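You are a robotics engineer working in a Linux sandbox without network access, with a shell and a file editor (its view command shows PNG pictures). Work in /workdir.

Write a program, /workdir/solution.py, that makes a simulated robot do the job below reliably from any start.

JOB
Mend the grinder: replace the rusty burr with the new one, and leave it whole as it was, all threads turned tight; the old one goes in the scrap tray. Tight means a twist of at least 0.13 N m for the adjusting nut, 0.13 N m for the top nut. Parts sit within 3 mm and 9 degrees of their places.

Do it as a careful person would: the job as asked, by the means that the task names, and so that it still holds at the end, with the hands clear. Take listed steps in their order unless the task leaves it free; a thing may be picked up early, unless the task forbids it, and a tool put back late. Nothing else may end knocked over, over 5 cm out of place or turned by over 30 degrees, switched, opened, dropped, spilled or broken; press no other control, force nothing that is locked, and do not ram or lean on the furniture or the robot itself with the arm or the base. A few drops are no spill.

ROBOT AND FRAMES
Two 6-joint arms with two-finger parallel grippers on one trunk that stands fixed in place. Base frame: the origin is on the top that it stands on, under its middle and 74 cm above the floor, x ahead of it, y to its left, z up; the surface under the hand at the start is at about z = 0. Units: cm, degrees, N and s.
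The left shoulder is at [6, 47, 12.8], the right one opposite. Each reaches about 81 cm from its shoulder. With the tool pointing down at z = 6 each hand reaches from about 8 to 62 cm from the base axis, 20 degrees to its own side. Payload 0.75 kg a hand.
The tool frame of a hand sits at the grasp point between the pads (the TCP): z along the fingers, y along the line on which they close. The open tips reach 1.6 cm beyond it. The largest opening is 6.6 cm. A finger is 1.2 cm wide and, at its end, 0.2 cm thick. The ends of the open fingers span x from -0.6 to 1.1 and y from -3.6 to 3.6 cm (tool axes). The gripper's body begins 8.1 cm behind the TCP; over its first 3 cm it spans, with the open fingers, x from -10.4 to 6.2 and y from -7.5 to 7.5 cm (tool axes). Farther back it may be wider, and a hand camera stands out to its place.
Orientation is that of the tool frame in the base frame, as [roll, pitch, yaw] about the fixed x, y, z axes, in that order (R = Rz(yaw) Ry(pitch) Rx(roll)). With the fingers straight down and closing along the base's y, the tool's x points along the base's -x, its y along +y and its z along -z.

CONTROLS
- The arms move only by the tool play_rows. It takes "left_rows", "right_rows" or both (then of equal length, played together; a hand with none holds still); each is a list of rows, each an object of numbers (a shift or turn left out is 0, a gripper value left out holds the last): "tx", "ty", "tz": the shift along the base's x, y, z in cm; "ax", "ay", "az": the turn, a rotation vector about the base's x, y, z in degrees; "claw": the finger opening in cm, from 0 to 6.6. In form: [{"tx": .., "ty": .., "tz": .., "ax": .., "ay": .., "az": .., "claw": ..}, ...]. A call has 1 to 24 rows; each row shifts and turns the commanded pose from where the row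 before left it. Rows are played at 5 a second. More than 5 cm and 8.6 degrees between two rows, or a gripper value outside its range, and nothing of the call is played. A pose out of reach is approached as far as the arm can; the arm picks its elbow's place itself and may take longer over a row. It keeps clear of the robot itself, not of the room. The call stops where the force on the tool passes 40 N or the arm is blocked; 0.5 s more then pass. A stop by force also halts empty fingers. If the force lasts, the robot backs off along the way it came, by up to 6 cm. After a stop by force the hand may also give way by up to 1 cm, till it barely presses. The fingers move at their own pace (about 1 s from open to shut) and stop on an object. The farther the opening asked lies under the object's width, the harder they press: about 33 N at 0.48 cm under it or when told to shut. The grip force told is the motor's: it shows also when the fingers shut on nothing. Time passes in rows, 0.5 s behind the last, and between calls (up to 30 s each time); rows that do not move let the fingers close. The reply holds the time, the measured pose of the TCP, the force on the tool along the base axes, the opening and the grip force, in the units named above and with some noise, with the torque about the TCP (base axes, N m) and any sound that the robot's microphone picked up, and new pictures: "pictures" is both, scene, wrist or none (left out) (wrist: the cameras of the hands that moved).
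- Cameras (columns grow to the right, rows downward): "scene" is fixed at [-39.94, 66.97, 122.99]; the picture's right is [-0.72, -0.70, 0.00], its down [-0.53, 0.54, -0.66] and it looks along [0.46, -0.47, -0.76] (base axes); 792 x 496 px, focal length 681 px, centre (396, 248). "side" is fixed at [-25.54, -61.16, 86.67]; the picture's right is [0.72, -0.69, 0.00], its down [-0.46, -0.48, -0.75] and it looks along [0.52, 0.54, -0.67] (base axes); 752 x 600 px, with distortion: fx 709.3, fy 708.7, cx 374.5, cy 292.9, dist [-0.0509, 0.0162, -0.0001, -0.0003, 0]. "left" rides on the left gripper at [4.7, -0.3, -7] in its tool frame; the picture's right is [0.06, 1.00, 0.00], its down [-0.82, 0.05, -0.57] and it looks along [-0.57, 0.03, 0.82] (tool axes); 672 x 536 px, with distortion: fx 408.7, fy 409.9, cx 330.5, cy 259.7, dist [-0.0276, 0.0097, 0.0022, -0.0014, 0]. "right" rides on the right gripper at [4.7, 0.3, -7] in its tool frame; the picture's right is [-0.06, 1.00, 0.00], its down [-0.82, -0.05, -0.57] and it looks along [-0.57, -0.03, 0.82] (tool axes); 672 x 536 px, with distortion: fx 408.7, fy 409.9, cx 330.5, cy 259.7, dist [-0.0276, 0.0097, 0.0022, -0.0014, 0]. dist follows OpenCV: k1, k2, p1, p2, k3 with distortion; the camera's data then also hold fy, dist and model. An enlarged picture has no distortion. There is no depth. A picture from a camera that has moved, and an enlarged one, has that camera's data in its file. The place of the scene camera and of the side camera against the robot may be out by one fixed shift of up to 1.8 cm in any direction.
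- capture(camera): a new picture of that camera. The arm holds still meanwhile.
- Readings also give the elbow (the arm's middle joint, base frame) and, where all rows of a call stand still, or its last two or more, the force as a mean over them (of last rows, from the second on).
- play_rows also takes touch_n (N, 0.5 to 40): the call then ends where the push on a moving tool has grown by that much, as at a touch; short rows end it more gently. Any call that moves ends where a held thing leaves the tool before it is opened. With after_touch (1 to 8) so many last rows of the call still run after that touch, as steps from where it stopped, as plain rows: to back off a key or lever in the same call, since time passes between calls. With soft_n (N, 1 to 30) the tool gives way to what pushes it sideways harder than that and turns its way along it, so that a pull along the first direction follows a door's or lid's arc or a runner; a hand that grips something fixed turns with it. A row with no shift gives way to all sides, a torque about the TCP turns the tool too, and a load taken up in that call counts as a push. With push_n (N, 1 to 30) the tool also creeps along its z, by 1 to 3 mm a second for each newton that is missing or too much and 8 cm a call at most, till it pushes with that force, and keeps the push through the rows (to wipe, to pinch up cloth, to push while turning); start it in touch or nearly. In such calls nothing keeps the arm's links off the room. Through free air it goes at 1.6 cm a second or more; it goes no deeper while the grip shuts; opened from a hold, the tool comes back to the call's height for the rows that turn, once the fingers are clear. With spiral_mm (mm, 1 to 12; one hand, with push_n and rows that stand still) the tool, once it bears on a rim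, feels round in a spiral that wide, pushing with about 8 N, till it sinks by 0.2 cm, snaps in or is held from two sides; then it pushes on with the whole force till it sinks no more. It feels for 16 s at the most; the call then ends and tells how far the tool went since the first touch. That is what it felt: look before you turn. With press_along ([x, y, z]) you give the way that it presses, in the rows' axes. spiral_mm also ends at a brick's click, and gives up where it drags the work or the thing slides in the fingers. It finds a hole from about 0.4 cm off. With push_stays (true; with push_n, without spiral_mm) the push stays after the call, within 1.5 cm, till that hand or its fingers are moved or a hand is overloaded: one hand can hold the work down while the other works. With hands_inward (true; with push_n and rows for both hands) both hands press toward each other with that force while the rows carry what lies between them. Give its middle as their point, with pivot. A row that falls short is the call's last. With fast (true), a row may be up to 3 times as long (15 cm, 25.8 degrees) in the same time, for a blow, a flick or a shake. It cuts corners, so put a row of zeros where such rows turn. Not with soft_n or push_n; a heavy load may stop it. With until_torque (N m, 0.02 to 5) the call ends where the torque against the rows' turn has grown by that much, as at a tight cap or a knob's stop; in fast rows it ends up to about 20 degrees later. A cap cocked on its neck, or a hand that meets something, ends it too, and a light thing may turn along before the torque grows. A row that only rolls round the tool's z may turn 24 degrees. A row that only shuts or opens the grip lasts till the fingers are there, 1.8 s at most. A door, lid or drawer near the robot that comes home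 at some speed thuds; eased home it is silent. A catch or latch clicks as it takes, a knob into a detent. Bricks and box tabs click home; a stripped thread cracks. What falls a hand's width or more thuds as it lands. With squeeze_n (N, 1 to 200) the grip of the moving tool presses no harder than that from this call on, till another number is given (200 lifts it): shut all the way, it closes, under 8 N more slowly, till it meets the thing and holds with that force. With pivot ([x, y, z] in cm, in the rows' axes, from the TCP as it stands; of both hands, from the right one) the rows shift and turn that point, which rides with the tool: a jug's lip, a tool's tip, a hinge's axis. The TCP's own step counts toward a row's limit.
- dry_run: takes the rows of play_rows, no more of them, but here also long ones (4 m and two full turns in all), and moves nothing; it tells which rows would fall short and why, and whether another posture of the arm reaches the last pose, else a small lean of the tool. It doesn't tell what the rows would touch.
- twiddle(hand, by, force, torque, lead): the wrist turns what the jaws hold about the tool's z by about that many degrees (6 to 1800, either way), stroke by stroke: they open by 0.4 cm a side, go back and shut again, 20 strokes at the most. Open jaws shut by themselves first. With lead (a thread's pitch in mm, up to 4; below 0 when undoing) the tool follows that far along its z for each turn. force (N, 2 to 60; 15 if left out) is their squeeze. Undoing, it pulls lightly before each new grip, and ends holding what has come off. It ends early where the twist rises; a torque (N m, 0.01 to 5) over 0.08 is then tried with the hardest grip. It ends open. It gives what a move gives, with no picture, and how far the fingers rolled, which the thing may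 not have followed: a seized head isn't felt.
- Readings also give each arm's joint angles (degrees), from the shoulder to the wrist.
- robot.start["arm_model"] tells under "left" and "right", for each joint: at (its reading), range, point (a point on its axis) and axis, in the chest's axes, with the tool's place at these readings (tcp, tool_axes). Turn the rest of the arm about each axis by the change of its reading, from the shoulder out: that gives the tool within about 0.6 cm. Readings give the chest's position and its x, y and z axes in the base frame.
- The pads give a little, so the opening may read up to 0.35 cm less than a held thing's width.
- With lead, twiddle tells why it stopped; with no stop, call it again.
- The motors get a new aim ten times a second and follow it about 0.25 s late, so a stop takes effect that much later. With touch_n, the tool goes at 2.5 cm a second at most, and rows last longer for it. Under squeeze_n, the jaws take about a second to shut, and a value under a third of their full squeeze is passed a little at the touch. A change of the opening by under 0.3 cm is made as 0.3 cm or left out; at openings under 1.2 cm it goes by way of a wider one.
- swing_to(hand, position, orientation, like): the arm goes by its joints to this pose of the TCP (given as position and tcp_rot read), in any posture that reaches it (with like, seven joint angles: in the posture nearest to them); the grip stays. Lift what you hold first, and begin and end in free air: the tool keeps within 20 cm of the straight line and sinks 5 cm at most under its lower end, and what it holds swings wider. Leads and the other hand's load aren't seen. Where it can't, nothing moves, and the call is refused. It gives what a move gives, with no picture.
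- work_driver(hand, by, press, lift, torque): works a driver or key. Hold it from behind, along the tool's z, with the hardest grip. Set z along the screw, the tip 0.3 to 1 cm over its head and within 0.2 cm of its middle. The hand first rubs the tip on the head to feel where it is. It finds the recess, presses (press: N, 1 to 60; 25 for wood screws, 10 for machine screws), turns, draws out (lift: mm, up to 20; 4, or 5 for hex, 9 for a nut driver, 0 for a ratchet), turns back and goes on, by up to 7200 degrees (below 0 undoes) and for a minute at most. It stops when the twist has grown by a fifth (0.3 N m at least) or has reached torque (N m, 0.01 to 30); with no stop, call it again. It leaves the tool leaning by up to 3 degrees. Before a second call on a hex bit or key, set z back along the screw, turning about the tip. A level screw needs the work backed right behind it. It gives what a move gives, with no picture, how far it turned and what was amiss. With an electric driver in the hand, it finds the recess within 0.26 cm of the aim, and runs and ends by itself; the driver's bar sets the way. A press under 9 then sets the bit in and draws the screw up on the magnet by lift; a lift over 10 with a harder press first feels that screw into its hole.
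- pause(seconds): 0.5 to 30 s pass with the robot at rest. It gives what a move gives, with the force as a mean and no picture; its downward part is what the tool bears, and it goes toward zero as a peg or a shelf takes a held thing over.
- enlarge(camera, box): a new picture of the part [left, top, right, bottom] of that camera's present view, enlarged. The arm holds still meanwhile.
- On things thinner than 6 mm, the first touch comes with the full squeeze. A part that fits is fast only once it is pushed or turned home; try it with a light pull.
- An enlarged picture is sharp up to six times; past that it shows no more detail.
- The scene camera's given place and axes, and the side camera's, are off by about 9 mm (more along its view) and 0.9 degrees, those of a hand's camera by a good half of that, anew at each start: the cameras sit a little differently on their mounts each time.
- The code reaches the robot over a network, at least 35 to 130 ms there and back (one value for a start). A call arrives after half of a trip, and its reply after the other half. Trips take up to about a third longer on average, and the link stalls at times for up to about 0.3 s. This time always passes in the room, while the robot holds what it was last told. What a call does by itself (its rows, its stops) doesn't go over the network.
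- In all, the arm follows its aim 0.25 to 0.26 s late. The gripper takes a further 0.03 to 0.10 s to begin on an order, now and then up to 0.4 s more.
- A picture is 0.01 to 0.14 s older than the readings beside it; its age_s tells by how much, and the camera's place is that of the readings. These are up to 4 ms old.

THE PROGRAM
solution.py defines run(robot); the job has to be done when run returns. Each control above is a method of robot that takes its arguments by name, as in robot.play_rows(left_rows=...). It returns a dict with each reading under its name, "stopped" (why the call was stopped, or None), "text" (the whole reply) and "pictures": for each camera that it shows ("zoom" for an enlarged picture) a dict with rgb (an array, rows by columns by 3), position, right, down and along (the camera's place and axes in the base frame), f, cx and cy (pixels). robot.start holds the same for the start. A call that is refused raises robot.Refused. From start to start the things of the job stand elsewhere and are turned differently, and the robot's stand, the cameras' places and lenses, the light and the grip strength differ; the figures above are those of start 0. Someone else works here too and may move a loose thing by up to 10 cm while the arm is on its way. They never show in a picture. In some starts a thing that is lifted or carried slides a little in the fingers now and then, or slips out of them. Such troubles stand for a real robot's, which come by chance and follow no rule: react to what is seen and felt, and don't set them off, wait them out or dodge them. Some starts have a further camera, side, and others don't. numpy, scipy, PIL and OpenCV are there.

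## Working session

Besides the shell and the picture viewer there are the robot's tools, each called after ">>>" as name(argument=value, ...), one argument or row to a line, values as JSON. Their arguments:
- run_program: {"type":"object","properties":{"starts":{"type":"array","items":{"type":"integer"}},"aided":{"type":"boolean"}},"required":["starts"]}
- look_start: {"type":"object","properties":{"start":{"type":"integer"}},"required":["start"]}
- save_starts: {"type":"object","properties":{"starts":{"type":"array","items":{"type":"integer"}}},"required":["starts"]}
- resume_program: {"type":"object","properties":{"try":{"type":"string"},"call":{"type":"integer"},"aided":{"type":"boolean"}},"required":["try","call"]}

Start 0 reads:
time: 0.0
left_position: [28.61, 20.84, 31.73]
left_tcp_rot: [179.3, -0.5, 179.9]
left_wrist_force: [-0.7, -0.5, 0.5]
left_moment: [0.0, 0.0, 0.0]
left_opening: 6.6
left_grip_force: 0.0
left_joint angles: [49.2, 0.6, 0.0, 72.0, 0.0, 108.3, 49.0]
left_elbow: [10.1, 42.31, 42.7]
right_position: [30.1, -47.07, 32.49]
right_tcp_rot: [-179.9, -0.6, -180.0]
right_wrist_force: [0.1, 0.4, -0.1]
right_moment: [0.01, 0.02, 0.02]
right_opening: 6.6
right_grip_force: 0.1
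right_joint angles: [0.0, -19.1, 0.0, 90.9, -0.1, 108.9, -0.2]
right_elbow: [1.82, -47.0, 43.12]
chest position: [-0.01, 0.0, 12.83]
chest axes: [[1.0, 0.0, 0.0], [0.0, 1.0, 0.0], [0.0, 0.0, 1.0]]
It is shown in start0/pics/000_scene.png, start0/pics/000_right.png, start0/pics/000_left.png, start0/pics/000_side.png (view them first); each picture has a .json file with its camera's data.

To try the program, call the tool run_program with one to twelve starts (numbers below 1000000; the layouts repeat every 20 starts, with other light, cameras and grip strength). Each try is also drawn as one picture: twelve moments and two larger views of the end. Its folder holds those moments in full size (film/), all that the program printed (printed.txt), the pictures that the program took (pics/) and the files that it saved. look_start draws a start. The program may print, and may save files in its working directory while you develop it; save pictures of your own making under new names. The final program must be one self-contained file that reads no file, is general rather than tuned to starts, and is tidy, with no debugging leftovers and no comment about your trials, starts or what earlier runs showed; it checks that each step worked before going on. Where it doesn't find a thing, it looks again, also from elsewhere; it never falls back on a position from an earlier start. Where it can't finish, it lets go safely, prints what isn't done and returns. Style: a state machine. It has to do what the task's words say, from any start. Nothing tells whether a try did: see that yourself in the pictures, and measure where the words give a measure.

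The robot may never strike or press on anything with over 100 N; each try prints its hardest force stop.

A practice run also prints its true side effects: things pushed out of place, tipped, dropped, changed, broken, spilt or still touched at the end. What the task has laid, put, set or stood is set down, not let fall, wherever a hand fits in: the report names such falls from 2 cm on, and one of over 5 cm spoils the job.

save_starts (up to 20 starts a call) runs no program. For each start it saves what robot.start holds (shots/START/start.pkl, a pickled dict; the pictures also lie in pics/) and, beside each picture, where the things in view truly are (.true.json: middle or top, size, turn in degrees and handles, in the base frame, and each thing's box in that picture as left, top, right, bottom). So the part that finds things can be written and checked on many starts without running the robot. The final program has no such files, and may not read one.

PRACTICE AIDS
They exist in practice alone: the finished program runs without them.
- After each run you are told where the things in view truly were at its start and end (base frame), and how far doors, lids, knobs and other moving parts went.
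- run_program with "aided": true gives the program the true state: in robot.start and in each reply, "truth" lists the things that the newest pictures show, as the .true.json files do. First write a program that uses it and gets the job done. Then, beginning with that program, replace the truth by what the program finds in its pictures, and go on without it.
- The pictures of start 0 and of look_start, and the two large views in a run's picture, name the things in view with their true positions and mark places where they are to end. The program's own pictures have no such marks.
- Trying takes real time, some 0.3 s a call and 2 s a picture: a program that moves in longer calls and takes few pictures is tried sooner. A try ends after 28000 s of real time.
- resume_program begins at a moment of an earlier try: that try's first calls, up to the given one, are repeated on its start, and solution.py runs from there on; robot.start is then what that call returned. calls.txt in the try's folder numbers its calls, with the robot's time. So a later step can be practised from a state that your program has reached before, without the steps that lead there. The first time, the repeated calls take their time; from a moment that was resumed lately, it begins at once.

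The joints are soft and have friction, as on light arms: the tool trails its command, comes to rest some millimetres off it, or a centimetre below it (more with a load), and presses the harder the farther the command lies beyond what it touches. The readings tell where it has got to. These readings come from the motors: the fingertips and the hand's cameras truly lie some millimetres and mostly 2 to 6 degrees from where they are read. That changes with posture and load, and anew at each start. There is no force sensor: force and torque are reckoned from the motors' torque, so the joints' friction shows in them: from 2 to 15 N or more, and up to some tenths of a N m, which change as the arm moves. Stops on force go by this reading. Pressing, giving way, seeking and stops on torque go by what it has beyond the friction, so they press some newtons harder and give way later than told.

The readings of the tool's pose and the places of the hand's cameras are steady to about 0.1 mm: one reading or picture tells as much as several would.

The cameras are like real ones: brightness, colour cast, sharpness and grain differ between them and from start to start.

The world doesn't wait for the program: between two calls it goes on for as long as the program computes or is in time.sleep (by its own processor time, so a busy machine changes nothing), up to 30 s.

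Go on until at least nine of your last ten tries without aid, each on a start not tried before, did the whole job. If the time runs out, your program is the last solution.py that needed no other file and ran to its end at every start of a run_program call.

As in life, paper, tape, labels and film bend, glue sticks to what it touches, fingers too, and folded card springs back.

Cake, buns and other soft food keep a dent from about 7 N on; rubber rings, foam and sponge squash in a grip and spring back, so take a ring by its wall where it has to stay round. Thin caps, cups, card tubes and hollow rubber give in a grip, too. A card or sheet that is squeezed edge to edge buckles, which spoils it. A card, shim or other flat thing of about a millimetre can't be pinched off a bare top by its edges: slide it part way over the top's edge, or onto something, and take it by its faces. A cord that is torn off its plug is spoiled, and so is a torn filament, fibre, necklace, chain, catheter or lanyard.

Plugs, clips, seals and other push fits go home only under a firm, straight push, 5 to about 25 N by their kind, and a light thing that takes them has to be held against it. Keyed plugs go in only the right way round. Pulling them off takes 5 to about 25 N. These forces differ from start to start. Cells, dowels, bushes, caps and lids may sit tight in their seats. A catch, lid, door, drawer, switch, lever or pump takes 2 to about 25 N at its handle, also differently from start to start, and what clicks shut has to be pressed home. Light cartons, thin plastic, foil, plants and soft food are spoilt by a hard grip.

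```bash
cd /workdir; ls -laR . | head -50; cat start0/pics/*.json; nproc; free -g; python3 -c "import cv2, scipy, numpy; print(cv2.__version__, scipy.__version__, numpy.__version__)"
```

```text
.:
total 16
drwxr-xr-x  4 agent agent 4096 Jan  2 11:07 .
drwxr-xr-x 22 root  root  4096 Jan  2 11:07 ..
drwxr-xr-x  2 agent agent 4096 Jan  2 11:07 pics
drwxr-xr-x  3 agent agent 4096 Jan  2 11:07 start0

./pics:
total 8
drwxr-xr-x 2 agent agent 4096 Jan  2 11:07 .
drwxr-xr-x 4 agent agent 4096 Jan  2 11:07 ..

./start0:
total 12
drwxr-xr-x 3 agent agent 4096 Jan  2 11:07 .
drwxr-xr-x 4 agent agent 4096 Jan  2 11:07 ..
drwxr-xr-x 2 agent agent 4096 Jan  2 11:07 pics

./start0/pics:
total 2012
drwxr-xr-x 2 agent agent   4096 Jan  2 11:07 .
drwxr-xr-x 3 agent agent   4096 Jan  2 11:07 ..
-rw-r--r-- 1 agent agent    273 Jan  1  1970 000_left.json
-rw-r--r-- 1 agent agent 439313 Jan  1  1970 000_left.png
-rw-r--r-- 1 agent agent    276 Jan  1  1970 000_right.json
-rw-r--r-- 1 agent agent 329324 Jan  1  1970 000_right.png
-rw-r--r-- 1 agent agent    197 Jan  1  1970 000_scene.json
-rw-r--r-- 1 agent agent 568514 Jan  1  1970 000_scene.png
-rw-r--r-- 1 agent agent    276 Jan  1  1970 000_side.json
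-rw-r--r-- 1 agent agent 691012 Jan  1  1970 000_side.png
{"position": [24.01, 20.47, 38.77], "right": [-0.0576, 0.9983, 0.0139], "down": [0.8225, 0.0395, 0.5675], "along": [0.5659, 0.044, -0.8233], "f": 408.7, "cx": 330.5, "cy": 259.7, "fy": 409.9, "dist": [-0.0276, 0.0097, 0.0022, -0.0014, 0], "model": "radial", "age_s": 0.033}{"position": [25.41, -46.96, 39.54], "right": [0.0587, 0.9982, -0.0016], "down": [0.8235, -0.0475, 0.5652], "along": [0.5641, -0.0344, -0.825], "f": 408.7, "cx": 330.5, "cy": 259.7, "fy": 409.9, "dist": [-0.0276, 0.0097, 0.0022, -0.0014, 0], "model": "radial", "age_s": 0.036}{"position": [-39.94, 66.97, 122.99], "right": [-0.7162, -0.6979, 0.0], "down": [-0.5271, 0.541, -0.6553], "along": [0.4574, -0.4694, -0.7553], "f": 681.4, "cx": 396.0, "cy": 248.0, "age_s": 0.047}{"position": [-25.54, -61.16, 86.67], "right": [0.7195, -0.6945, 0.0], "down": [-0.4619, -0.4785, -0.7468], "along": [0.5187, 0.5373, -0.665], "f": 709.3, "cx": 374.5, "cy": 292.9, "fy": 708.7, "dist": [-0.0509, 0.0162, -0.0001, -0.0003, 0], "model": "radial", "age_s": 0.065}2
               total        used        free      shared  buff/cache   available
Mem:               3           0           3           0           0           3
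Swap:              0           0           0
4.12.0 1.16.1 2.3.5
```

View /workdir/start0/pics/000_scene.png

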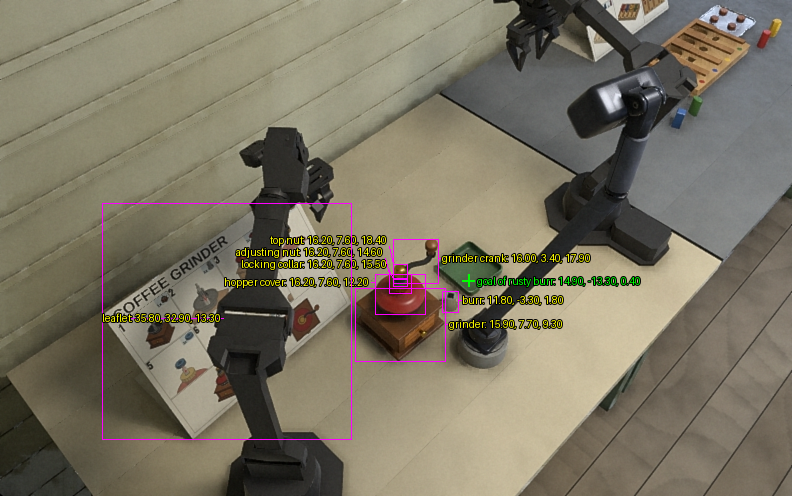

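View /workdir/start0/pics/000_side.png

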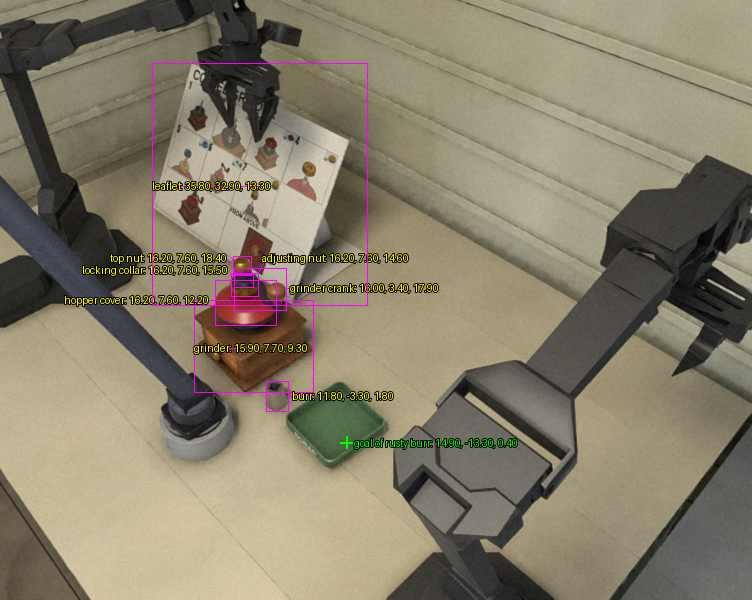

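View /workdir/start0/pics/000_left.png

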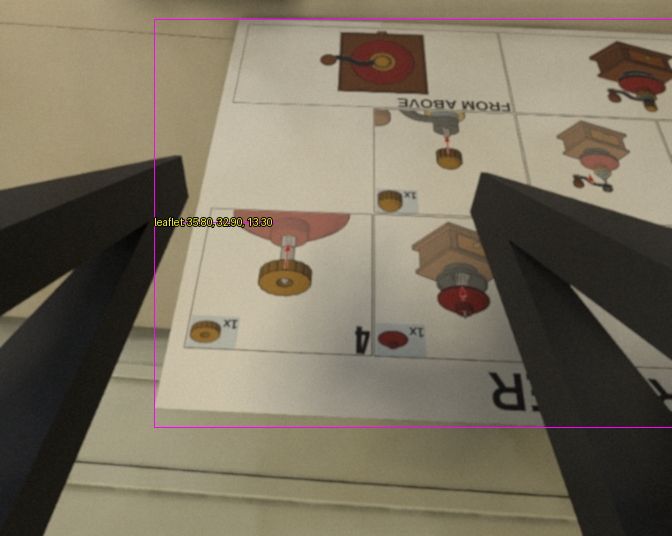

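View /workdir/start0/pics/000_right.png

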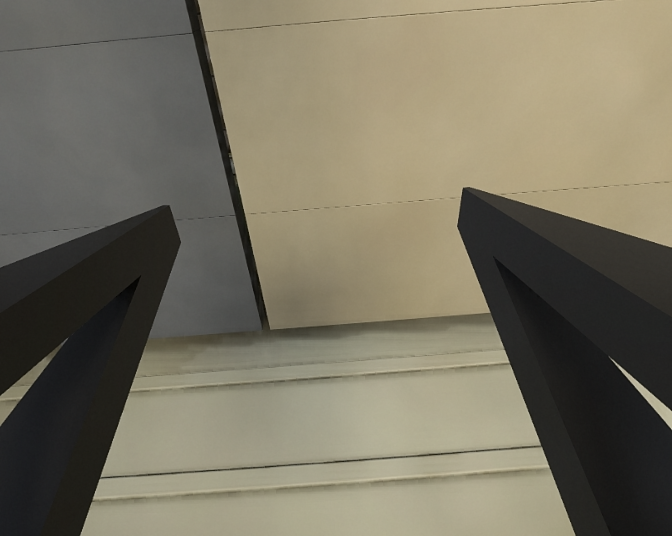

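>>> save_starts(
  starts=[0,1,2,3,4,5,6,7,8,9,10,11,12,13,14,15,16,17,18,19],
)

```text
shots/0: start.pkl, pics/000_scene.true.json, pics/000_right.true.json, pics/000_left.true.json, pics/000_side.true.json
shots/1: start.pkl, pics/000_scene.true.json, pics/000_right.true.json, pics/000_left.true.json, pics/000_side.true.json
shots/2: start.pkl, pics/000_scene.true.json, pics/000_right.true.json, pics/000_left.true.json, pics/000_side.true.json
shots/3: start.pkl, pics/000_scene.true.json, pics/000_right.true.json, pics/000_left.true.json, pics/000_side.true.json
shots/4: start.pkl, pics/000_scene.true.json, pics/000_right.true.json, pics/000_left.true.json, pics/000_side.true.json
shots/5: start.pkl, pics/000_scene.true.json, pics/000_right.true.json, pics/000_left.true.json, pics/000_side.true.json
shots/6: start.pkl, pics/000_scene.true.json, pics/000_right.true.json, pics/000_left.true.json, pics/000_side.true.json
shots/7: start.pkl, pics/000_scene.true.json, pics/000_right.true.json, pics/000_left.true.json, pics/000_side.true.json
shots/8: start.pkl, pics/000_scene.true.json, pics/000_right.true.json, pics/000_left.true.json, pics/000_side.true.json
shots/9: start.pkl, pics/000_scene.true.json, pics/000_right.true.json, pics/000_left.true.json, pics/000_side.true.json
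shots/10: start.pkl, pics/000_scene.true.json, pics/000_right.true.json, pics/000_left.true.json, pics/000_side.true.json
shots/11: start.pkl, pics/000_scene.true.json, pics/000_right.true.json, pics/000_left.true.json, pics/000_side.true.json
shots/12: start.pkl, pics/000_scene.true.json, pics/000_right.true.json, pics/000_left.true.json, pics/000_side.true.json
shots/13: start.pkl, pics/000_scene.true.json, pics/000_right.true.json, pics/000_left.true.json, pics/000_side.true.json
shots/14: start.pkl, pics/000_scene.true.json, pics/000_right.true.json, pics/000_left.true.json, pics/000_side.true.json
shots/15: start.pkl, pics/000_scene.true.json, pics/000_right.true.json, pics/000_left.true.json, pics/000_side.true.json
shots/16: start.pkl, pics/000_scene.true.json, pics/000_right.true.json, pics/000_left.true.json, pics/000_side.true.json
shots/17: start.pkl, pics/000_scene.true.json, pics/000_right.true.json, pics/000_left.true.json, pics/000_side.true.json
shots/18: start.pkl, pics/000_scene.true.json, pics/000_right.true.json, pics/000_left.true.json, pics/000_side.true.json
shots/19: start.pkl, pics/000_scene.true.json, pics/000_right.true.json, pics/000_left.true.json, pics/000_side.true.json
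```

```bash
cd /workdir; ls -R shots/0 shots/1; cat shots/0/pics/000_scene.true.json; echo; python3 -c "
import pickle
s=pickle.load(open('shots/0/start.pkl','rb'))
for k,v in s.items():
    if k=='pictures':
        for c,p in v.items(): print(c,{a:(b if a!='rgb' else b.shape) for a,b in p.items()})
    else: print(k,':',v)
"
```

```text
shots/0:
pics
start.pkl

shots/0/pics:
000_left.json
000_left.png
000_left.true.json
000_right.json
000_right.png
000_right.true.json
000_scene.json
000_scene.png
000_scene.true.json
000_side.json
000_side.png
000_side.true.json

shots/1:
pics
start.pkl

shots/1/pics:
000_left.json
000_left.png
000_left.true.json
000_right.json
000_right.png
000_right.true.json
000_scene.json
000_scene.png
000_scene.true.json
000_side.json
000_side.png
000_side.true.json
{"time_s": 0.0, "things": [{"name": "grinder", "centre": [15.9, 7.7, 9.3], "size": [13.6, 14.2, 18.6], "yaw": -92.0, "tilt": 0, "foot_top_z": [0.0, 18.6], "box": [355, 288, 445, 361]}, {"name": "burr", "centre": [11.8, -3.3, 1.8], "size": [3.5, 3.5, 3.6], "yaw": 29.0, "tilt": 0, "foot_top_z": [0.0, 3.6], "box": [442, 291, 458, 312]}, {"name": "hopper cover", "centre": [16.2, 7.6, 12.2], "size": [10.0, 10.0, 3.7], "yaw": -92.0, "tilt": 0, "foot_top_z": [10.3, 14.0], "box": [375, 274, 425, 314]}, {"name": "locking collar", "centre": [16.2, 7.6, 15.5], "size": [2.8, 2.8, 0.9], "yaw": -92.0, "tilt": 0, "foot_top_z": [15.1, 16.0], "box": [393, 279, 407, 286]}, {"name": "grinder crank", "centre": [16.0, 3.4, 17.9], "size": [11.1, 2.6, 3.9], "yaw": -92.0, "tilt": 0, "foot_top_z": [16.0, 19.9], "box": [393, 239, 438, 283]}, {"name": "adjusting nut", "centre": [16.2, 7.6, 14.6], "size": [4.2, 4.2, 1.1], "yaw": -92.0, "tilt": 0, "foot_top_z": [14.0, 15.1], "box": [389, 274, 411, 293]}, {"name":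 "top nut", "centre": [16.2, 7.6, 18.4], "size": [2.5, 2.5, 2.0], "yaw": -92.0, "tilt": 0, "foot_top_z": [17.4, 19.4], "box": [393, 264, 407, 278]}, {"name": "boxmill scrap", "top": [14.9, -13.3, 0.4], "size": [10.4, 10.4], "yaw": -94.0}, {"name": "leaflet", "centre": [35.8, 32.9, 13.3], "size": [42.0, 19.3, 26.5], "yaw": -87.0, "tilt": 0, "foot_top_z": [0.0, 26.5], "box": [102, 203, 351, 439]}]}
stopped : None
text : time: 0.0
left_position: [28.61, 20.84, 31.73]
left_tcp_rot: [179.3, -0.5, 179.9]
left_wrist_force: [-0.7, -0.5, 0.5]
left_moment: [0.0, 0.0, 0.0]
left_opening: 6.6
left_grip_force: 0.0
left_joint angles: [49.2, 0.6, 0.0, 72.0, 0.0, 108.3, 49.0]
left_elbow: [10.1, 42.31, 42.7]
right_position: [30.1, -47.07, 32.49]
right_tcp_rot: [-179.9, -0.6, -180.0]
right_wrist_force: [0.1, 0.4, -0.1]
right_moment: [0.01, 0.02, 0.02]
right_opening: 6.6
right_grip_force: 0.1
right_joint angles: [0.0, -19.1, 0.0, 90.9, -0.1, 108.9, -0.2]
right_elbow: [1.82, -47.0, 43.12]
chest position: [-0.01, 0.0, 12.83]
chest axes: [[1.0, 0.0, 0.0], [0.0, 1.0, 0.0], [0.0, 0.0, 1.0]]
time : 0.0
left_position : [28.61, 20.84, 31.73]
left_tcp_rot : [179.3, -0.5, 179.9]
left_wrist_force : [-0.7, -0.5, 0.5]
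left_moment : [0.0, 0.0, 0.0]
left_opening : 6.6
left_grip_force : 0.0
left_joint angles : [49.2, 0.6, 0.0, 72.0, 0.0, 108.3, 49.0]
left_elbow : [10.1, 42.31, 42.7]
right_position : [30.1, -47.07, 32.49]
right_tcp_rot : [-179.9, -0.6, -180.0]
right_wrist_force : [0.1, 0.4, -0.1]
right_moment : [0.01, 0.02, 0.02]
right_opening : 6.6
right_grip_force : 0.1
right_joint angles : [0.0, -19.1, 0.0, 90.9, -0.1, 108.9, -0.2]
right_elbow : [1.82, -47.0, 43.12]
chest position : [-0.01, 0.0, 12.83]
chest axes : [[1.0, 0.0, 0.0], [0.0, 1.0, 0.0], [0.0, 0.0, 1.0]]
scene {'position': array([-39.94,  66.97, 122.99]), 'right': array([-0.7162, -0.6979,  0.    ]), 'down': array([-0.5271,  0.541 , -0.6553]), 'along': array([ 0.4574, -0.4694, -0.7553]), 'f': 681.4, 'cx': 396.0, 'cy': 248.0, 'age_s': 0.047, 'rgb': (496, 792, 3)}
right {'position': array([ 25.41, -46.96,  39.54]), 'right': array([ 0.0587,  0.9982, -0.0016]), 'down': array([ 0.8235, -0.0475,  0.5652]), 'along': array([ 0.5641, -0.0344, -0.825 ]), 'f': 408.7, 'cx': 330.5, 'cy': 259.7, 'fy': 409.9, 'dist': array([-0.0276,  0.0097,  0.0022, -0.0014,  0.    ]), 'model': 'radial', 'age_s': 0.036, 'rgb': (536, 672, 3)}
left {'position': array([24.01, 20.47, 38.77]), 'right': array([-0.0576,  0.9983,  0.0139]), 'down': array([0.8225, 0.0395, 0.5675]), 'along': array([ 0.5659,  0.044 , -0.8233]), 'f': 408.7, 'cx': 330.5, 'cy': 259.7, 'fy': 409.9, 'dist': array([-0.0276,  0.0097,  0.0022, -0.0014,  0.    ]), 'model': 'radial', 'age_s': 0.033, 'rgb': (536, 672, 3)}
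side {'position': array([-25.54, -61.16,  86.67]), 'right': array([ 0.7195, -0.6945,  0.    ]), 'down': array([-0.4619, -0.4785, -0.7468]), 'along': array([ 0.5187,  0.5373, -0.665 ]), 'f': 709.3, 'cx': 374.5, 'cy': 292.9, 'fy': 708.7, 'dist': array([-0.0509,  0.0162, -0.0001, -0.0003,  0.    ]), 'model': 'radial', 'age_s': 0.065, 'rgb': (600, 752, 3)}
arm_model : {'left': {'at': [49.18, 0.58, 0.01, 72.03, -0.02, 108.29, 48.99], 'range': [[-175.0, 175.0], [-104.0, 70.0], [0.0, 0.0], [2.0, 178.0], [-175.0, 175.0], [-105.0, 126.0], [-175.0, 175.0]], 'point': [[6.0, 47.0, -4.8], [6.0, 47.0, 0.0], [6.0, 47.0, 0.0], [10.09, 42.26, 29.94], [22.56, 27.82, 35.92], [28.8, 20.6, 38.91], [28.7, 20.72, 28.44]], 'axis': [[0.0, 0.0, -1.0], [0.7568, 0.6536, 0.0], [0.0, 0.0, 0.0], [0.7568, 0.6536, 0.0], [-0.6237, 0.7222, -0.299], [0.7568, 0.6537, 0.0003], [0.01, -0.0121, 0.9999]], 'slides': [False, False, False, False, False, False, False], 'tcp': [28.61, 20.84, 18.94], 'tool_axes': [[-1.0, 0.0025, 0.0093], [0.0026, 0.9999, 0.012], [-0.0092, 0.0121, -0.9999]]}, 'right': {'at': [-0.04, -19.1, 0.0, 90.93, -0.14, 108.86, -0.16], 'range': [[-175.0, 175.0], [-104.0, 70.0], [0.0, 0.0], [2.0, 178.0], [-175.0, 175.0], [-105.0, 126.0], [-175.0, 175.0]], 'point': [[6.0, -47.0, -4.8], [6.0, -47.0, 0.0], [6.0, -47.0, 0.0], [1.81, -47.0, 30.3], [20.81, -47.01, 36.54], [30.31, -47.02, 39.66], [30.19, -47.04, 29.18]], 'axis': [[0.0, 0.0, 1.0], [0.0007, 1.0, 0.0], [0.0, 0.0, 0.0], [0.0007, 1.0, 0.0], [0.9501, -0.0006, 0.3119], [0.0014, 1.0, -0.0023], [-0.0121, -0.0023, -0.9999]], 'slides': [False, False, False, False, False, False, False], 'tcp': [30.08, -47.06, 19.68], 'tool_axes': [[-0.9999, -0.0005, 0.0113], [-0.0005, 1.0, -0.0023], [-0.0113, -0.0023, -0.9999]]}}
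```

```bash
cd /workdir; python3 -c "
import json,pickle,os
for i in range(20):
    s=pickle.load(open(f'shots/{i}/start.pkl','rb'))
    print('==',i,list(s['pictures']), s['left_position'], s['right_position'], s['chest position'], s['arm_model']['left']['point'][1], s['pictures']['scene']['position'], s['pictures']['scene']['f'])
    T={}
    for c in ['scene','side','left','right']:
        f=f'shots/{i}/pics/000_{c}.true.json'
        if os.path.exists(f):
            for t in json.load(open(f))['things']: T[t['name']]=t
    for n,t in T.items():
        print('   ',n,t.get('centre',t.get('top')),t['size'],t['yaw'],t.get('foot_top_z'))
"
```

```text
== 0 ['scene', 'right', 'left', 'side'] [28.61, 20.84, 31.73] [30.1, -47.07, 32.49] [-0.01, 0.0, 12.83] [6.0, 47.0, 0.0] [-39.94  66.97 122.99] 681.4
    grinder [15.9, 7.7, 9.3] [13.6, 14.2, 18.6] -92.0 [0.0, 18.6]
    burr [11.8, -3.3, 1.8] [3.5, 3.5, 3.6] 29.0 [0.0, 3.6]
    hopper cover [16.2, 7.6, 12.2] [10.0, 10.0, 3.7] -92.0 [10.3, 14.0]
    locking collar [16.2, 7.6, 15.5] [2.8, 2.8, 0.9] -92.0 [15.1, 16.0]
    grinder crank [16.0, 3.4, 17.9] [11.1, 2.6, 3.9] -92.0 [16.0, 19.9]
    adjusting nut [16.2, 7.6, 14.6] [4.2, 4.2, 1.1] -92.0 [14.0, 15.1]
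    top nut [16.2, 7.6, 18.4] [2.5, 2.5, 2.0] -92.0 [17.4, 19.4]
    boxmill scrap [14.9, -13.3, 0.4] [10.4, 10.4] -94.0 None
    leaflet [35.8, 32.9, 13.3] [42.0, 19.3, 26.5] -87.0 [0.0, 26.5]
== 1 ['scene', 'right', 'left', 'side'] [27.53, 22.25, 34.25] [30.05, -47.01, 32.41] [-0.0, -0.01, 12.8] [6.0, 47.0, 0.0] [-26.59 -50.36  86.22] 681.4
    grinder [29.5, 10.5, 9.3] [13.6, 14.2, 18.6] -43.0 [0.0, 18.6]
    burr [33.4, -6.4, 1.8] [3.5, 3.5, 3.6] -171.0 [0.0, 3.6]
    hopper cover [29.7, 10.7, 12.2] [10.0, 10.0, 3.7] -43.0 [10.3, 14.0]
    locking collar [29.7, 10.7, 15.5] [2.8, 2.8, 0.9] -43.0 [15.1, 16.0]
    grinder crank [32.8, 7.8, 17.9] [11.1, 2.6, 3.9] -43.0 [16.0, 19.9]
    adjusting nut [29.7, 10.7, 14.6] [4.2, 4.2, 1.1] -43.0 [14.0, 15.1]
    top nut [29.7, 10.7, 18.4] [2.5, 2.5, 2.0] -43.0 [17.4, 19.4]
    boxmill scrap [35.0, -20.0, 0.4] [10.4, 10.4] -90.0 None
    leaflet [55.3, 27.4, 13.3] [42.0, 19.3, 26.5] -100.0 [0.0, 26.5]
    scrap tray [35.0, -20.0, 1.1] [11.0, 11.0, 2.2] -90.0 [0.0, 2.2]
== 2 ['scene', 'right', 'left', 'side'] [30.3, 18.3, 31.7] [30.05, -46.98, 32.44] [0.0, 0.01, 12.8] [6.0, 47.0, 0.0] [-43.28 -89.69  87.59] 681.4
    grinder [30.6, 10.3, 9.3] [13.6, 14.2, 18.6] -103.0 [0.0, 18.6]
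    burr [20.3, -1.6, 1.8] [3.5, 3.5, 3.6] -170.0 [0.0, 3.6]
    hopper cover [30.9, 10.2, 12.2] [10.0, 10.0, 3.7] -103.0 [10.3, 14.0]
    locking collar [30.9, 10.2, 15.5] [2.8, 2.8, 0.9] -103.0 [15.1, 16.0]
    grinder crank [30.0, 6.1, 17.9] [11.1, 2.6, 3.9] -103.0 [16.0, 19.9]
    adjusting nut [30.9, 10.2, 14.6] [4.2, 4.2, 1.1] -103.0 [14.0, 15.1]
    top nut [30.9, 10.2, 18.4] [2.5, 2.5, 2.0] -103.0 [17.4, 19.4]
    boxmill scrap [33.5, -12.2, 0.4] [10.4, 10.4] -135.0 None
    leaflet [58.4, 19.9, 13.3] [42.0, 19.3, 26.5] -96.0 [0.0, 26.5]
    scrap tray [33.5, -12.2, 1.1] [11.0, 11.0, 2.2] -135.0 [0.0, 2.2]
== 3 ['scene', 'right', 'left', 'side'] [28.56, 20.84, 31.75] [30.03, -47.02, 32.43] [0.0, 0.02, 12.79] [6.0, 47.0, 0.0] [-32.31 -32.24  92.14] 681.4
    grinder [27.2, 11.2, 9.3] [13.6, 14.2, 18.6] -105.0 [0.0, 18.6]
    burr [12.9, -10.0, 1.8] [3.5, 3.5, 3.6] -121.0 [0.0, 3.6]
    hopper cover [27.5, 11.1, 12.2] [10.0, 10.0, 3.7] -105.0 [10.3, 14.0]
    locking collar [27.5, 11.1, 15.5] [2.8, 2.8, 0.9] -105.0 [15.1, 16.0]
    grinder crank [26.4, 7.0, 17.9] [11.1, 2.6, 3.9] -105.0 [16.0, 19.9]
    adjusting nut [27.5, 11.1, 14.6] [4.2, 4.2, 1.1] -105.0 [14.0, 15.1]
    top nut [27.5, 11.1, 18.4] [2.5, 2.5, 2.0] -105.0 [17.4, 19.4]
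    boxmill scrap [30.6, -9.0, 0.4] [10.4, 10.4] -120.0 None
    leaflet [53.7, 23.5, 13.3] [42.0, 19.3, 26.5] -108.0 [0.0, 26.5]
    scrap tray [30.6, -9.0, 1.1] [11.0, 11.0, 2.2] -120.0 [0.0, 2.2]
== 4 ['scene', 'right', 'left', 'side'] [35.23, 36.16, 31.79] [30.03, -47.04, 32.47] [-0.01, -0.01, 12.8] [6.0, 47.0, 0.0] [-45.19 -44.47  87.13] 681.4
    grinder [21.2, 11.1, 9.3] [13.6, 14.2, 18.6] -152.0 [0.0, 18.6]
    burr [9.1, -4.2, 1.8] [3.5, 3.5, 3.6] -40.0 [0.0, 3.6]
    hopper cover [21.3, 10.9, 12.2] [10.0, 10.0, 3.7] -152.0 [10.3, 14.0]
    locking collar [21.3, 10.9, 15.5] [2.8, 2.8, 0.9] -152.0 [15.1, 16.0]
    grinder crank [17.5, 8.9, 17.9] [11.1, 2.6, 3.9] -152.0 [16.0, 19.9]
    adjusting nut [21.3, 10.9, 14.6] [4.2, 4.2, 1.1] -152.0 [14.0, 15.1]
    top nut [21.3, 10.9, 18.4] [2.5, 2.5, 2.0] -152.0 [17.4, 19.4]
    boxmill scrap [16.9, -16.1, 0.4] [10.4, 10.4] -171.0 None
    leaflet [47.9, 35.2, 13.3] [42.0, 19.3, 26.5] -97.0 [0.0, 26.5]
== 5 ['scene', 'right', 'left', 'side'] [28.45, 21.01, 31.79] [30.04, -46.96, 32.46] [-0.01, -0.0, 12.81] [6.0, 47.0, 0.0] [-24.65 -66.91  78.05] 681.4
    grinder [21.6, 11.5, 9.3] [13.6, 14.2, 18.6] -104.0 [0.0, 18.6]
    burr [17.2, -12.3, 1.8] [3.5, 3.5, 3.6] 40.0 [0.0, 3.6]
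    hopper cover [21.9, 11.5, 12.2] [10.0, 10.0, 3.7] -104.0 [10.3, 14.0]
    locking collar [21.9, 11.5, 15.5] [2.8, 2.8, 0.9] -104.0 [15.1, 16.0]
    grinder crank [20.9, 7.4, 17.9] [11.1, 2.6, 3.9] -104.0 [16.0, 19.9]
    adjusting nut [21.9, 11.5, 14.6] [4.2, 4.2, 1.1] -104.0 [14.0, 15.1]
    top nut [21.9, 11.5, 18.4] [2.5, 2.5, 2.0] -104.0 [17.4, 19.4]
    boxmill scrap [27.9, -11.3, 0.4] [10.4, 10.4] -88.0 None
    leaflet [52.0, 25.3, 13.3] [42.0, 19.3, 26.5] -98.0 [0.0, 26.5]
    scrap tray [27.9, -11.3, 1.1] [11.0, 11.0, 2.2] -88.0 [0.0, 2.2]
== 6 ['scene', 'right', 'left', 'side'] [26.09, 12.43, 31.71] [30.03, -47.04, 32.47] [0.01, -0.01, 12.8] [6.0, 47.0, 0.0] [-25.26  65.59 115.55] 681.4
    grinder [26.0, 5.3, 9.3] [13.6, 14.2, 18.6] -78.0 [0.0, 18.6]
    burr [19.4, -29.6, 1.8] [3.5, 3.5, 3.6] 109.0 [0.0, 3.6]
    hopper cover [26.3, 5.4, 12.2] [10.0, 10.0, 3.7] -78.0 [10.3, 14.0]
    locking collar [26.3, 5.4, 15.5] [2.8, 2.8, 0.9] -78.0 [15.1, 16.0]
    grinder crank [27.2, 1.2, 17.9] [11.1, 2.6, 3.9] -78.0 [16.0, 19.9]
    adjusting nut [26.3, 5.4, 14.6] [4.2, 4.2, 1.1] -78.0 [14.0, 15.1]
    top nut [26.3, 5.4, 18.4] [2.5, 2.5, 2.0] -78.0 [17.4, 19.4]
    boxmill scrap [31.4, -12.1, 0.4] [10.4, 10.4] -166.0 None
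    leaflet [54.7, 21.2, 13.3] [42.0, 19.3, 26.5] -86.0 [0.0, 26.5]
    scrap tray [31.4, -12.1, 1.1] [11.0, 11.0, 2.2] -166.0 [0.0, 2.2]
== 7 ['scene', 'right', 'left', 'side'] [30.07, 47.03, 32.46] [28.96, -20.24, 31.77] [0.01, -0.0, 12.79] [6.0, 47.0, 0.0] [-60.48 -59.36  91.58] 681.4
    grinder [16.4, 1.1, 9.3] [13.6, 14.2, 18.6] -131.0 [0.0, 18.6]
    burr [17.0, -19.6, 1.8] [3.5, 3.5, 3.6] 140.0 [0.0, 3.6]
    hopper cover [16.7, 0.9, 12.2] [10.0, 10.0, 3.7] -131.0 [10.3, 14.0]
    locking collar [16.7, 0.9, 15.5] [2.8, 2.8, 0.9] -131.0 [15.1, 16.0]
    grinder crank [13.9, -2.3, 17.9] [11.1, 2.6, 3.9] -131.0 [16.0, 19.9]
    adjusting nut [16.7, 0.9, 14.6] [4.2, 4.2, 1.1] -131.0 [14.0, 15.1]
    top nut [16.7, 0.9, 18.4] [2.5, 2.5, 2.0] -131.0 [17.4, 19.4]
    boxmill scrap [30.0, -20.0, 0.4] [10.4, 10.4] -90.0 None
    scrap tray [30.0, -20.0, 1.1] [11.0, 11.0, 2.2] -90.0 [0.0, 2.2]
    leaflet [47.4, 27.9, 13.3] [42.0, 19.3, 26.5] -97.0 [0.0, 26.5]
== 8 ['scene', 'right', 'left', 'side'] [30.03, 46.98, 32.43] [28.15, -21.4, 31.77] [0.01, 0.01, 12.81] [6.0, 47.0, 0.0] [-13.89  60.66  85.31] 672.8
    grinder [34.2, -3.6, 9.3] [13.6, 14.2, 18.6] -94.0 [0.0, 18.6]
    burr [24.2, -15.9, 1.8] [3.5, 3.5, 3.6] 143.0 [0.0, 3.6]
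    hopper cover [34.5, -3.6, 12.2] [10.0, 10.0, 3.7] -94.0 [10.3, 14.0]
    locking collar [34.5, -3.6, 15.5] [2.8, 2.8, 0.9] -94.0 [15.1, 16.0]
    grinder crank [34.2, -7.8, 17.9] [11.1, 2.6, 3.9] -94.0 [16.0, 19.9]
    adjusting nut [34.5, -3.6, 14.6] [4.2, 4.2, 1.1] -94.0 [14.0, 15.1]
    top nut [34.5, -3.6, 18.4] [2.5, 2.5, 2.0] -94.0 [17.4, 19.4]
    boxmill scrap [35.0, -20.0, 0.4] [10.4, 10.4] -90.0 None
    scrap tray [35.0, -20.0, 1.1] [11.0, 11.0, 2.2] -90.0 [0.0, 2.2]
    leaflet [56.6, 40.6, 13.3] [42.0, 19.3, 26.5] -81.0 [0.0, 26.5]
== 9 ['scene', 'right', 'left', 'side'] [28.01, 31.06, 36.12] [30.06, -47.0, 32.44] [0.01, 0.01, 12.8] [6.0, 47.0, 0.0] [-1.82 51.42 99.44] 681.4
    grinder [18.9, 16.6, 9.3] [13.6, 14.2, 18.6] -135.0 [0.0, 18.6]
    burr [30.0, -8.0, 1.8] [3.5, 3.5, 3.6] 172.0 [0.0, 3.6]
    hopper cover [19.1, 16.4, 12.2] [10.0, 10.0, 3.7] -135.0 [10.3, 14.0]
    locking collar [19.1, 16.4, 15.5] [2.8, 2.8, 0.9] -135.0 [15.1, 16.0]
    grinder crank [16.1, 13.3, 17.9] [11.1, 2.6, 3.9] -135.0 [16.0, 19.9]
    adjusting nut [19.1, 16.4, 14.6] [4.2, 4.2, 1.1] -135.0 [14.0, 15.1]
    top nut [19.1, 16.4, 18.4] [2.5, 2.5, 2.0] -135.0 [17.4, 19.4]
    boxmill scrap [25.0, -20.0, 0.4] [10.4, 10.4] -90.0 None
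    leaflet [46.0, 25.9, 13.3] [42.0, 19.3, 26.5] -97.0 [0.0, 26.5]
    scrap tray [25.0, -20.0, 1.1] [11.0, 11.0, 2.2] -90.0 [0.0, 2.2]
== 10 ['scene', 'right', 'left', 'side'] [25.92, 12.78, 31.74] [25.76, -13.0, 31.68] [-0.01, -0.0, 12.79] [6.0, 47.0, 0.0] [-22.41  65.32  73.55] 681.4
    grinder [30.7, 4.9, 9.3] [13.6, 14.2, 18.6] -107.0 [0.0, 18.6]
    burr [21.2, -11.2, 1.8] [3.5, 3.5, 3.6] 105.0 [0.0, 3.6]
    hopper cover [31.0, 4.9, 12.2] [10.0, 10.0, 3.7] -107.0 [10.3, 14.0]
    locking collar [31.0, 4.9, 15.5] [2.8, 2.8, 0.9] -107.0 [15.1, 16.0]
    grinder crank [29.8, 0.8, 17.9] [11.1, 2.6, 3.9] -107.0 [16.0, 19.9]
    adjusting nut [31.0, 4.9, 14.6] [4.2, 4.2, 1.1] -107.0 [14.0, 15.1]
    top nut [31.0, 4.9, 18.4] [2.5, 2.5, 2.0] -107.0 [17.4, 19.4]
    boxmill scrap [22.3, -23.0, 0.4] [10.4, 10.4] 65.0 None
    scrap tray [22.3, -23.0, 1.1] [11.0, 11.0, 2.2] 65.0 [0.0, 2.2]
    leaflet [56.5, 29.7, 13.3] [42.0, 19.3, 26.5] -85.0 [0.0, 26.5]
== 11 ['scene', 'right', 'left', 'side'] [29.47, 19.63, 31.74] [27.85, -7.61, 31.65] [0.01, 0.0, 12.81] [6.0, 47.0, 0.0] [-51.95  69.77  99.89] 681.4
    grinder [24.7, 8.1, 9.3] [13.6, 14.2, 18.6] -119.0 [0.0, 18.6]
    burr [9.6, -7.2, 1.8] [3.5, 3.5, 3.6] 134.0 [0.0, 3.6]
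    hopper cover [24.9, 8.0, 12.2] [10.0, 10.0, 3.7] -119.0 [10.3, 14.0]
    locking collar [24.9, 8.0, 15.5] [2.8, 2.8, 0.9] -119.0 [15.1, 16.0]
    grinder crank [22.9, 4.3, 17.9] [11.1, 2.6, 3.9] -119.0 [16.0, 19.9]
    adjusting nut [24.9, 8.0, 14.6] [4.2, 4.2, 1.1] -119.0 [14.0, 15.1]
    top nut [24.9, 8.0, 18.4] [2.5, 2.5, 2.0] -119.0 [17.4, 19.4]
    boxmill scrap [30.0, -20.0, 0.4] [10.4, 10.4] -90.0 None
    scrap tray [30.0, -20.0, 1.1] [11.0, 11.0, 2.2] -90.0 [0.0, 2.2]
    leaflet [59.1, 35.5, 13.3] [42.0, 19.3, 26.5] -81.0 [0.0, 26.5]
== 12 ['scene', 'right', 'left', 'side'] [31.64, 32.17, 31.8] [30.05, -46.97, 32.43] [0.0, -0.0, 12.79] [6.0, 47.0, 0.0] [-51.62 -80.05 103.7 ] 681.4
    grinder [16.8, 12.5, 9.3] [13.6, 14.2, 18.6] -73.0 [0.0, 18.6]
    burr [15.3, -5.7, 1.8] [3.5, 3.5, 3.6] 127.0 [0.0, 3.6]
    hopper cover [17.1, 12.6, 12.2] [10.0, 10.0, 3.7] -73.0 [10.3, 14.0]
    locking collar [17.1, 12.6, 15.5] [2.8, 2.8, 0.9] -73.0 [15.1, 16.0]
    grinder crank [18.3, 8.5, 17.9] [11.1, 2.6, 3.9] -73.0 [16.0, 19.9]
    adjusting nut [17.1, 12.6, 14.6] [4.2, 4.2, 1.1] -73.0 [14.0, 15.1]
    top nut [17.1, 12.6, 18.4] [2.5, 2.5, 2.0] -73.0 [17.4, 19.4]
    boxmill scrap [28.0, -11.8, 0.4] [10.4, 10.4] 70.0 None
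    leaflet [50.2, 23.9, 13.3] [42.0, 19.3, 26.5] -99.0 [0.0, 26.5]
== 13 ['scene', 'right', 'left', 'side'] [30.06, 46.96, 32.48] [28.78, -30.37, 31.79] [-0.01, -0.01, 12.79] [6.0, 47.0, 0.0] [-20.72  48.83  94.72] 681.4
    grinder [13.7, -11.7, 9.3] [13.6, 14.2, 18.6] -82.0 [0.0, 18.6]
    burr [39.1, -13.9, 1.8] [3.5, 3.5, 3.6] 168.0 [0.0, 3.6]
    hopper cover [14.0, -11.7, 12.2] [10.0, 10.0, 3.7] -82.0 [10.3, 14.0]
    locking collar [14.0, -11.7, 15.5] [2.8, 2.8, 0.9] -82.0 [15.1, 16.0]
    grinder crank [14.6, -15.9, 17.9] [11.1, 2.6, 3.9] -82.0 [16.0, 19.9]
    adjusting nut [14.0, -11.7, 14.6] [4.2, 4.2, 1.1] -82.0 [14.0, 15.1]
    top nut [14.0, -11.7, 18.4] [2.5, 2.5, 2.0] -82.0 [17.4, 19.4]
    boxmill scrap [29.1, -27.0, 0.4] [10.4, 10.4] -88.0 None
    scrap tray [29.1, -27.0, 1.1] [11.0, 11.0, 2.2] -88.0 [0.0, 2.2]
    leaflet [51.7, 21.3, 13.3] [42.0, 19.3, 26.5] -78.0 [0.0, 26.5]
== 14 ['scene', 'right', 'left', 'side'] [26.2, 32.7, 37.24] [30.06, -47.05, 32.48] [0.02, -0.01, 12.8] [6.0, 47.0, 0.0] [-26.78 -46.83  93.61] 681.4
    grinder [21.7, 15.0, 9.3] [13.6, 14.2, 18.6] -53.0 [0.0, 18.6]
    burr [8.3, -1.8, 1.8] [3.5, 3.5, 3.6] 14.0 [0.0, 3.6]
    hopper cover [21.9, 15.2, 12.2] [10.0, 10.0, 3.7] -53.0 [10.3, 14.0]
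    locking collar [21.9, 15.2, 15.5] [2.8, 2.8, 0.9] -53.0 [15.1, 16.0]
    grinder crank [24.5, 11.8, 17.9] [11.1, 2.6, 3.9] -53.0 [16.0, 19.9]
    adjusting nut [21.9, 15.2, 14.6] [4.2, 4.2, 1.1] -53.0 [14.0, 15.1]
    top nut [21.9, 15.2, 18.4] [2.5, 2.5, 2.0] -53.0 [17.4, 19.4]
    boxmill scrap [22.4, -4.9, 0.4] [10.4, 10.4] 117.0 None
    leaflet [52.2, 25.6, 13.3] [42.0, 19.3, 26.5] -100.0 [0.0, 26.5]
== 15 ['scene', 'right', 'left', 'side'] [29.56, 19.4, 31.74] [28.09, -6.8, 31.65] [0.01, 0.0, 12.8] [6.0, 47.0, 0.0] [ -35.91 -112.63   99.66] 681.4
    grinder [29.6, 12.0, 9.3] [13.6, 14.2, 18.6] -141.0 [0.0, 18.6]
    burr [22.2, -15.7, 1.8] [3.5, 3.5, 3.6] 41.0 [0.0, 3.6]
    hopper cover [29.8, 11.7, 12.2] [10.0, 10.0, 3.7] -141.0 [10.3, 14.0]
    locking collar [29.8, 11.7, 15.5] [2.8, 2.8, 0.9] -141.0 [15.1, 16.0]
    grinder crank [26.5, 9.1, 17.9] [11.1, 2.6, 3.9] -141.0 [16.0, 19.9]
    adjusting nut [29.8, 11.7, 14.6] [4.2, 4.2, 1.1] -141.0 [14.0, 15.1]
    top nut [29.8, 11.7, 18.4] [2.5, 2.5, 2.0] -141.0 [17.4, 19.4]
    boxmill scrap [36.0, -12.2, 0.4] [10.4, 10.4] 112.0 None
    scrap tray [36.0, -12.2, 1.1] [11.0, 11.0, 2.2] 112.0 [0.0, 2.2]
    leaflet [61.8, 20.2, 13.3] [42.0, 19.3, 26.5] -86.0 [0.0, 26.5]
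== 16 ['scene', 'right', 'left', 'side'] [25.81, 12.98, 31.72] [26.91, -10.5, 31.62] [0.01, -0.0, 12.78] [6.0, 47.0, 0.0] [ 1.82 59.72 93.68] 681.4
    grinder [17.4, 5.0, 9.3] [13.6, 14.2, 18.6] -145.0 [0.0, 18.6]
    burr [14.6, -17.8, 1.8] [3.5, 3.5, 3.6] 127.0 [0.0, 3.6]
    hopper cover [17.6, 4.7, 12.2] [10.0, 10.0, 3.7] -145.0 [10.3, 14.0]
    locking collar [17.6, 4.7, 15.5] [2.8, 2.8, 0.9] -145.0 [15.1, 16.0]
    grinder crank [14.1, 2.3, 17.9] [11.1, 2.6, 3.9] -145.0 [16.0, 19.9]
    adjusting nut [17.6, 4.7, 14.6] [4.2, 4.2, 1.1] -145.0 [14.0, 15.1]
    top nut [17.6, 4.7, 18.4] [2.5, 2.5, 2.0] -145.0 [17.4, 19.4]
    boxmill scrap [30.0, -20.0, 0.4] [10.4, 10.4] -90.0 None
    scrap tray [30.0, -20.0, 1.1] [11.0, 11.0, 2.2] -90.0 [0.0, 2.2]
    leaflet [59.3, 26.5, 13.3] [42.0, 19.3, 26.5] -89.0 [0.0, 26.5]
== 17 ['scene', 'right', 'left', 'side'] [29.7, 29.54, 31.75] [30.04, -46.93, 32.43] [0.01, -0.0, 12.8] [6.0, 47.0, 0.0] [-39.47  59.19 116.99] 681.4
    grinder [19.8, 13.0, 9.3] [13.6, 14.2, 18.6] -50.0 [0.0, 18.6]
    burr [10.5, -11.7, 1.8] [3.5, 3.5, 3.6] 16.0 [0.0, 3.6]
    hopper cover [20.0, 13.2, 12.2] [10.0, 10.0, 3.7] -50.0 [10.3, 14.0]
    locking collar [20.0, 13.2, 15.5] [2.8, 2.8, 0.9] -50.0 [15.1, 16.0]
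    grinder crank [22.7, 9.9, 17.9] [11.1, 2.6, 3.9] -50.0 [16.0, 19.9]
    adjusting nut [20.0, 13.2, 14.6] [4.2, 4.2, 1.1] -50.0 [14.0, 15.1]
    top nut [20.0, 13.2, 18.4] [2.5, 2.5, 2.0] -50.0 [17.4, 19.4]
    boxmill scrap [30.0, -20.0, 0.4] [10.4, 10.4] -90.0 None
    leaflet [57.4, 22.3, 13.3] [42.0, 19.3, 26.5] -86.0 [0.0, 26.5]
    scrap tray [30.0, -20.0, 1.1] [11.0, 11.0, 2.2] -90.0 [0.0, 2.2]
== 18 ['scene', 'right', 'left', 'side'] [26.99, 10.22, 31.69] [27.61, -8.42, 31.66] [-0.0, -0.02, 12.81] [6.0, 47.0, 0.0] [-31.34 -33.21  73.94] 613.5
    grinder [30.6, 5.4, 9.3] [13.6, 14.2, 18.6] -104.0 [0.0, 18.6]
    burr [9.9, -9.3, 1.8] [3.5, 3.5, 3.6] 111.0 [0.0, 3.6]
    hopper cover [30.8, 5.3, 12.2] [10.0, 10.0, 3.7] -104.0 [10.3, 14.0]
    locking collar [30.8, 5.3, 15.5] [2.8, 2.8, 0.9] -104.0 [15.1, 16.0]
    grinder crank [29.8, 1.2, 17.9] [11.1, 2.6, 3.9] -104.0 [16.0, 19.9]
    adjusting nut [30.8, 5.3, 14.6] [4.2, 4.2, 1.1] -104.0 [14.0, 15.1]
    top nut [30.8, 5.3, 18.4] [2.5, 2.5, 2.0] -104.0 [17.4, 19.4]
    boxmill scrap [23.6, -13.8, 0.4] [10.4, 10.4] -1.0 None
    scrap tray [23.6, -13.8, 1.1] [11.0, 11.0, 2.2] -1.0 [0.0, 2.2]
== 19 ['scene', 'right', 'left', 'side'] [26.84, 10.61, 31.69] [27.39, -9.07, 31.66] [-0.01, 0.0, 12.8] [6.0, 47.0, 0.0] [-18.48  62.82  91.58] 681.4
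    grinder [17.1, 4.7, 9.3] [13.6, 14.2, 18.6] -104.0 [0.0, 18.6]
    burr [25.6, -10.4, 1.8] [3.5, 3.5, 3.6] 23.0 [0.0, 3.6]
    hopper cover [17.3, 4.6, 12.2] [10.0, 10.0, 3.7] -104.0 [10.3, 14.0]
    locking collar [17.3, 4.6, 15.5] [2.8, 2.8, 0.9] -104.0 [15.1, 16.0]
    grinder crank [16.3, 0.5, 17.9] [11.1, 2.6, 3.9] -104.0 [16.0, 19.9]
    adjusting nut [17.3, 4.6, 14.6] [4.2, 4.2, 1.1] -104.0 [14.0, 15.1]
    top nut [17.3, 4.6, 18.4] [2.5, 2.5, 2.0] -104.0 [17.4, 19.4]
    boxmill scrap [30.0, -20.0, 0.4] [10.4, 10.4] -90.0 None
    scrap tray [30.0, -20.0, 1.1] [11.0, 11.0, 2.2] -90.0 [0.0, 2.2]
    leaflet [52.3, 36.2, 13.3] [42.0, 19.3, 26.5] -94.0 [0.0, 26.5]
```

```bash
cd /workdir; mkdir -p v; python3 -c "
import cv2,numpy as np
for k in range(0,20,6):
    ims=[cv2.imread(f'shots/{i}/pics/000_scene.png') for i in range(k,min(20,k+6))]
    print([im.shape for im in ims])
    ims=[cv2.resize(im,(792,496)) for im in ims]
    while len(ims)<6: ims.append(ims[0]*0)
    cv2.imwrite(f'v/sc{k}.jpg',np.vstack([np.hstack(ims[j:j+2]) for j in (0,2,4)]))
"
```

```text
[(496, 792, 3), (496, 792, 3), (496, 792, 3), (496, 792, 3), (496, 792, 3), (496, 792, 3)]
[(496, 792, 3), (496, 792, 3), (496, 792, 3), (496, 792, 3), (496, 792, 3), (496, 792, 3)]
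[(496, 792, 3), (496, 792, 3), (496, 792, 3), (496, 792, 3), (496, 792, 3), (496, 792, 3)]
[(496, 792, 3), (496, 792, 3)]
```

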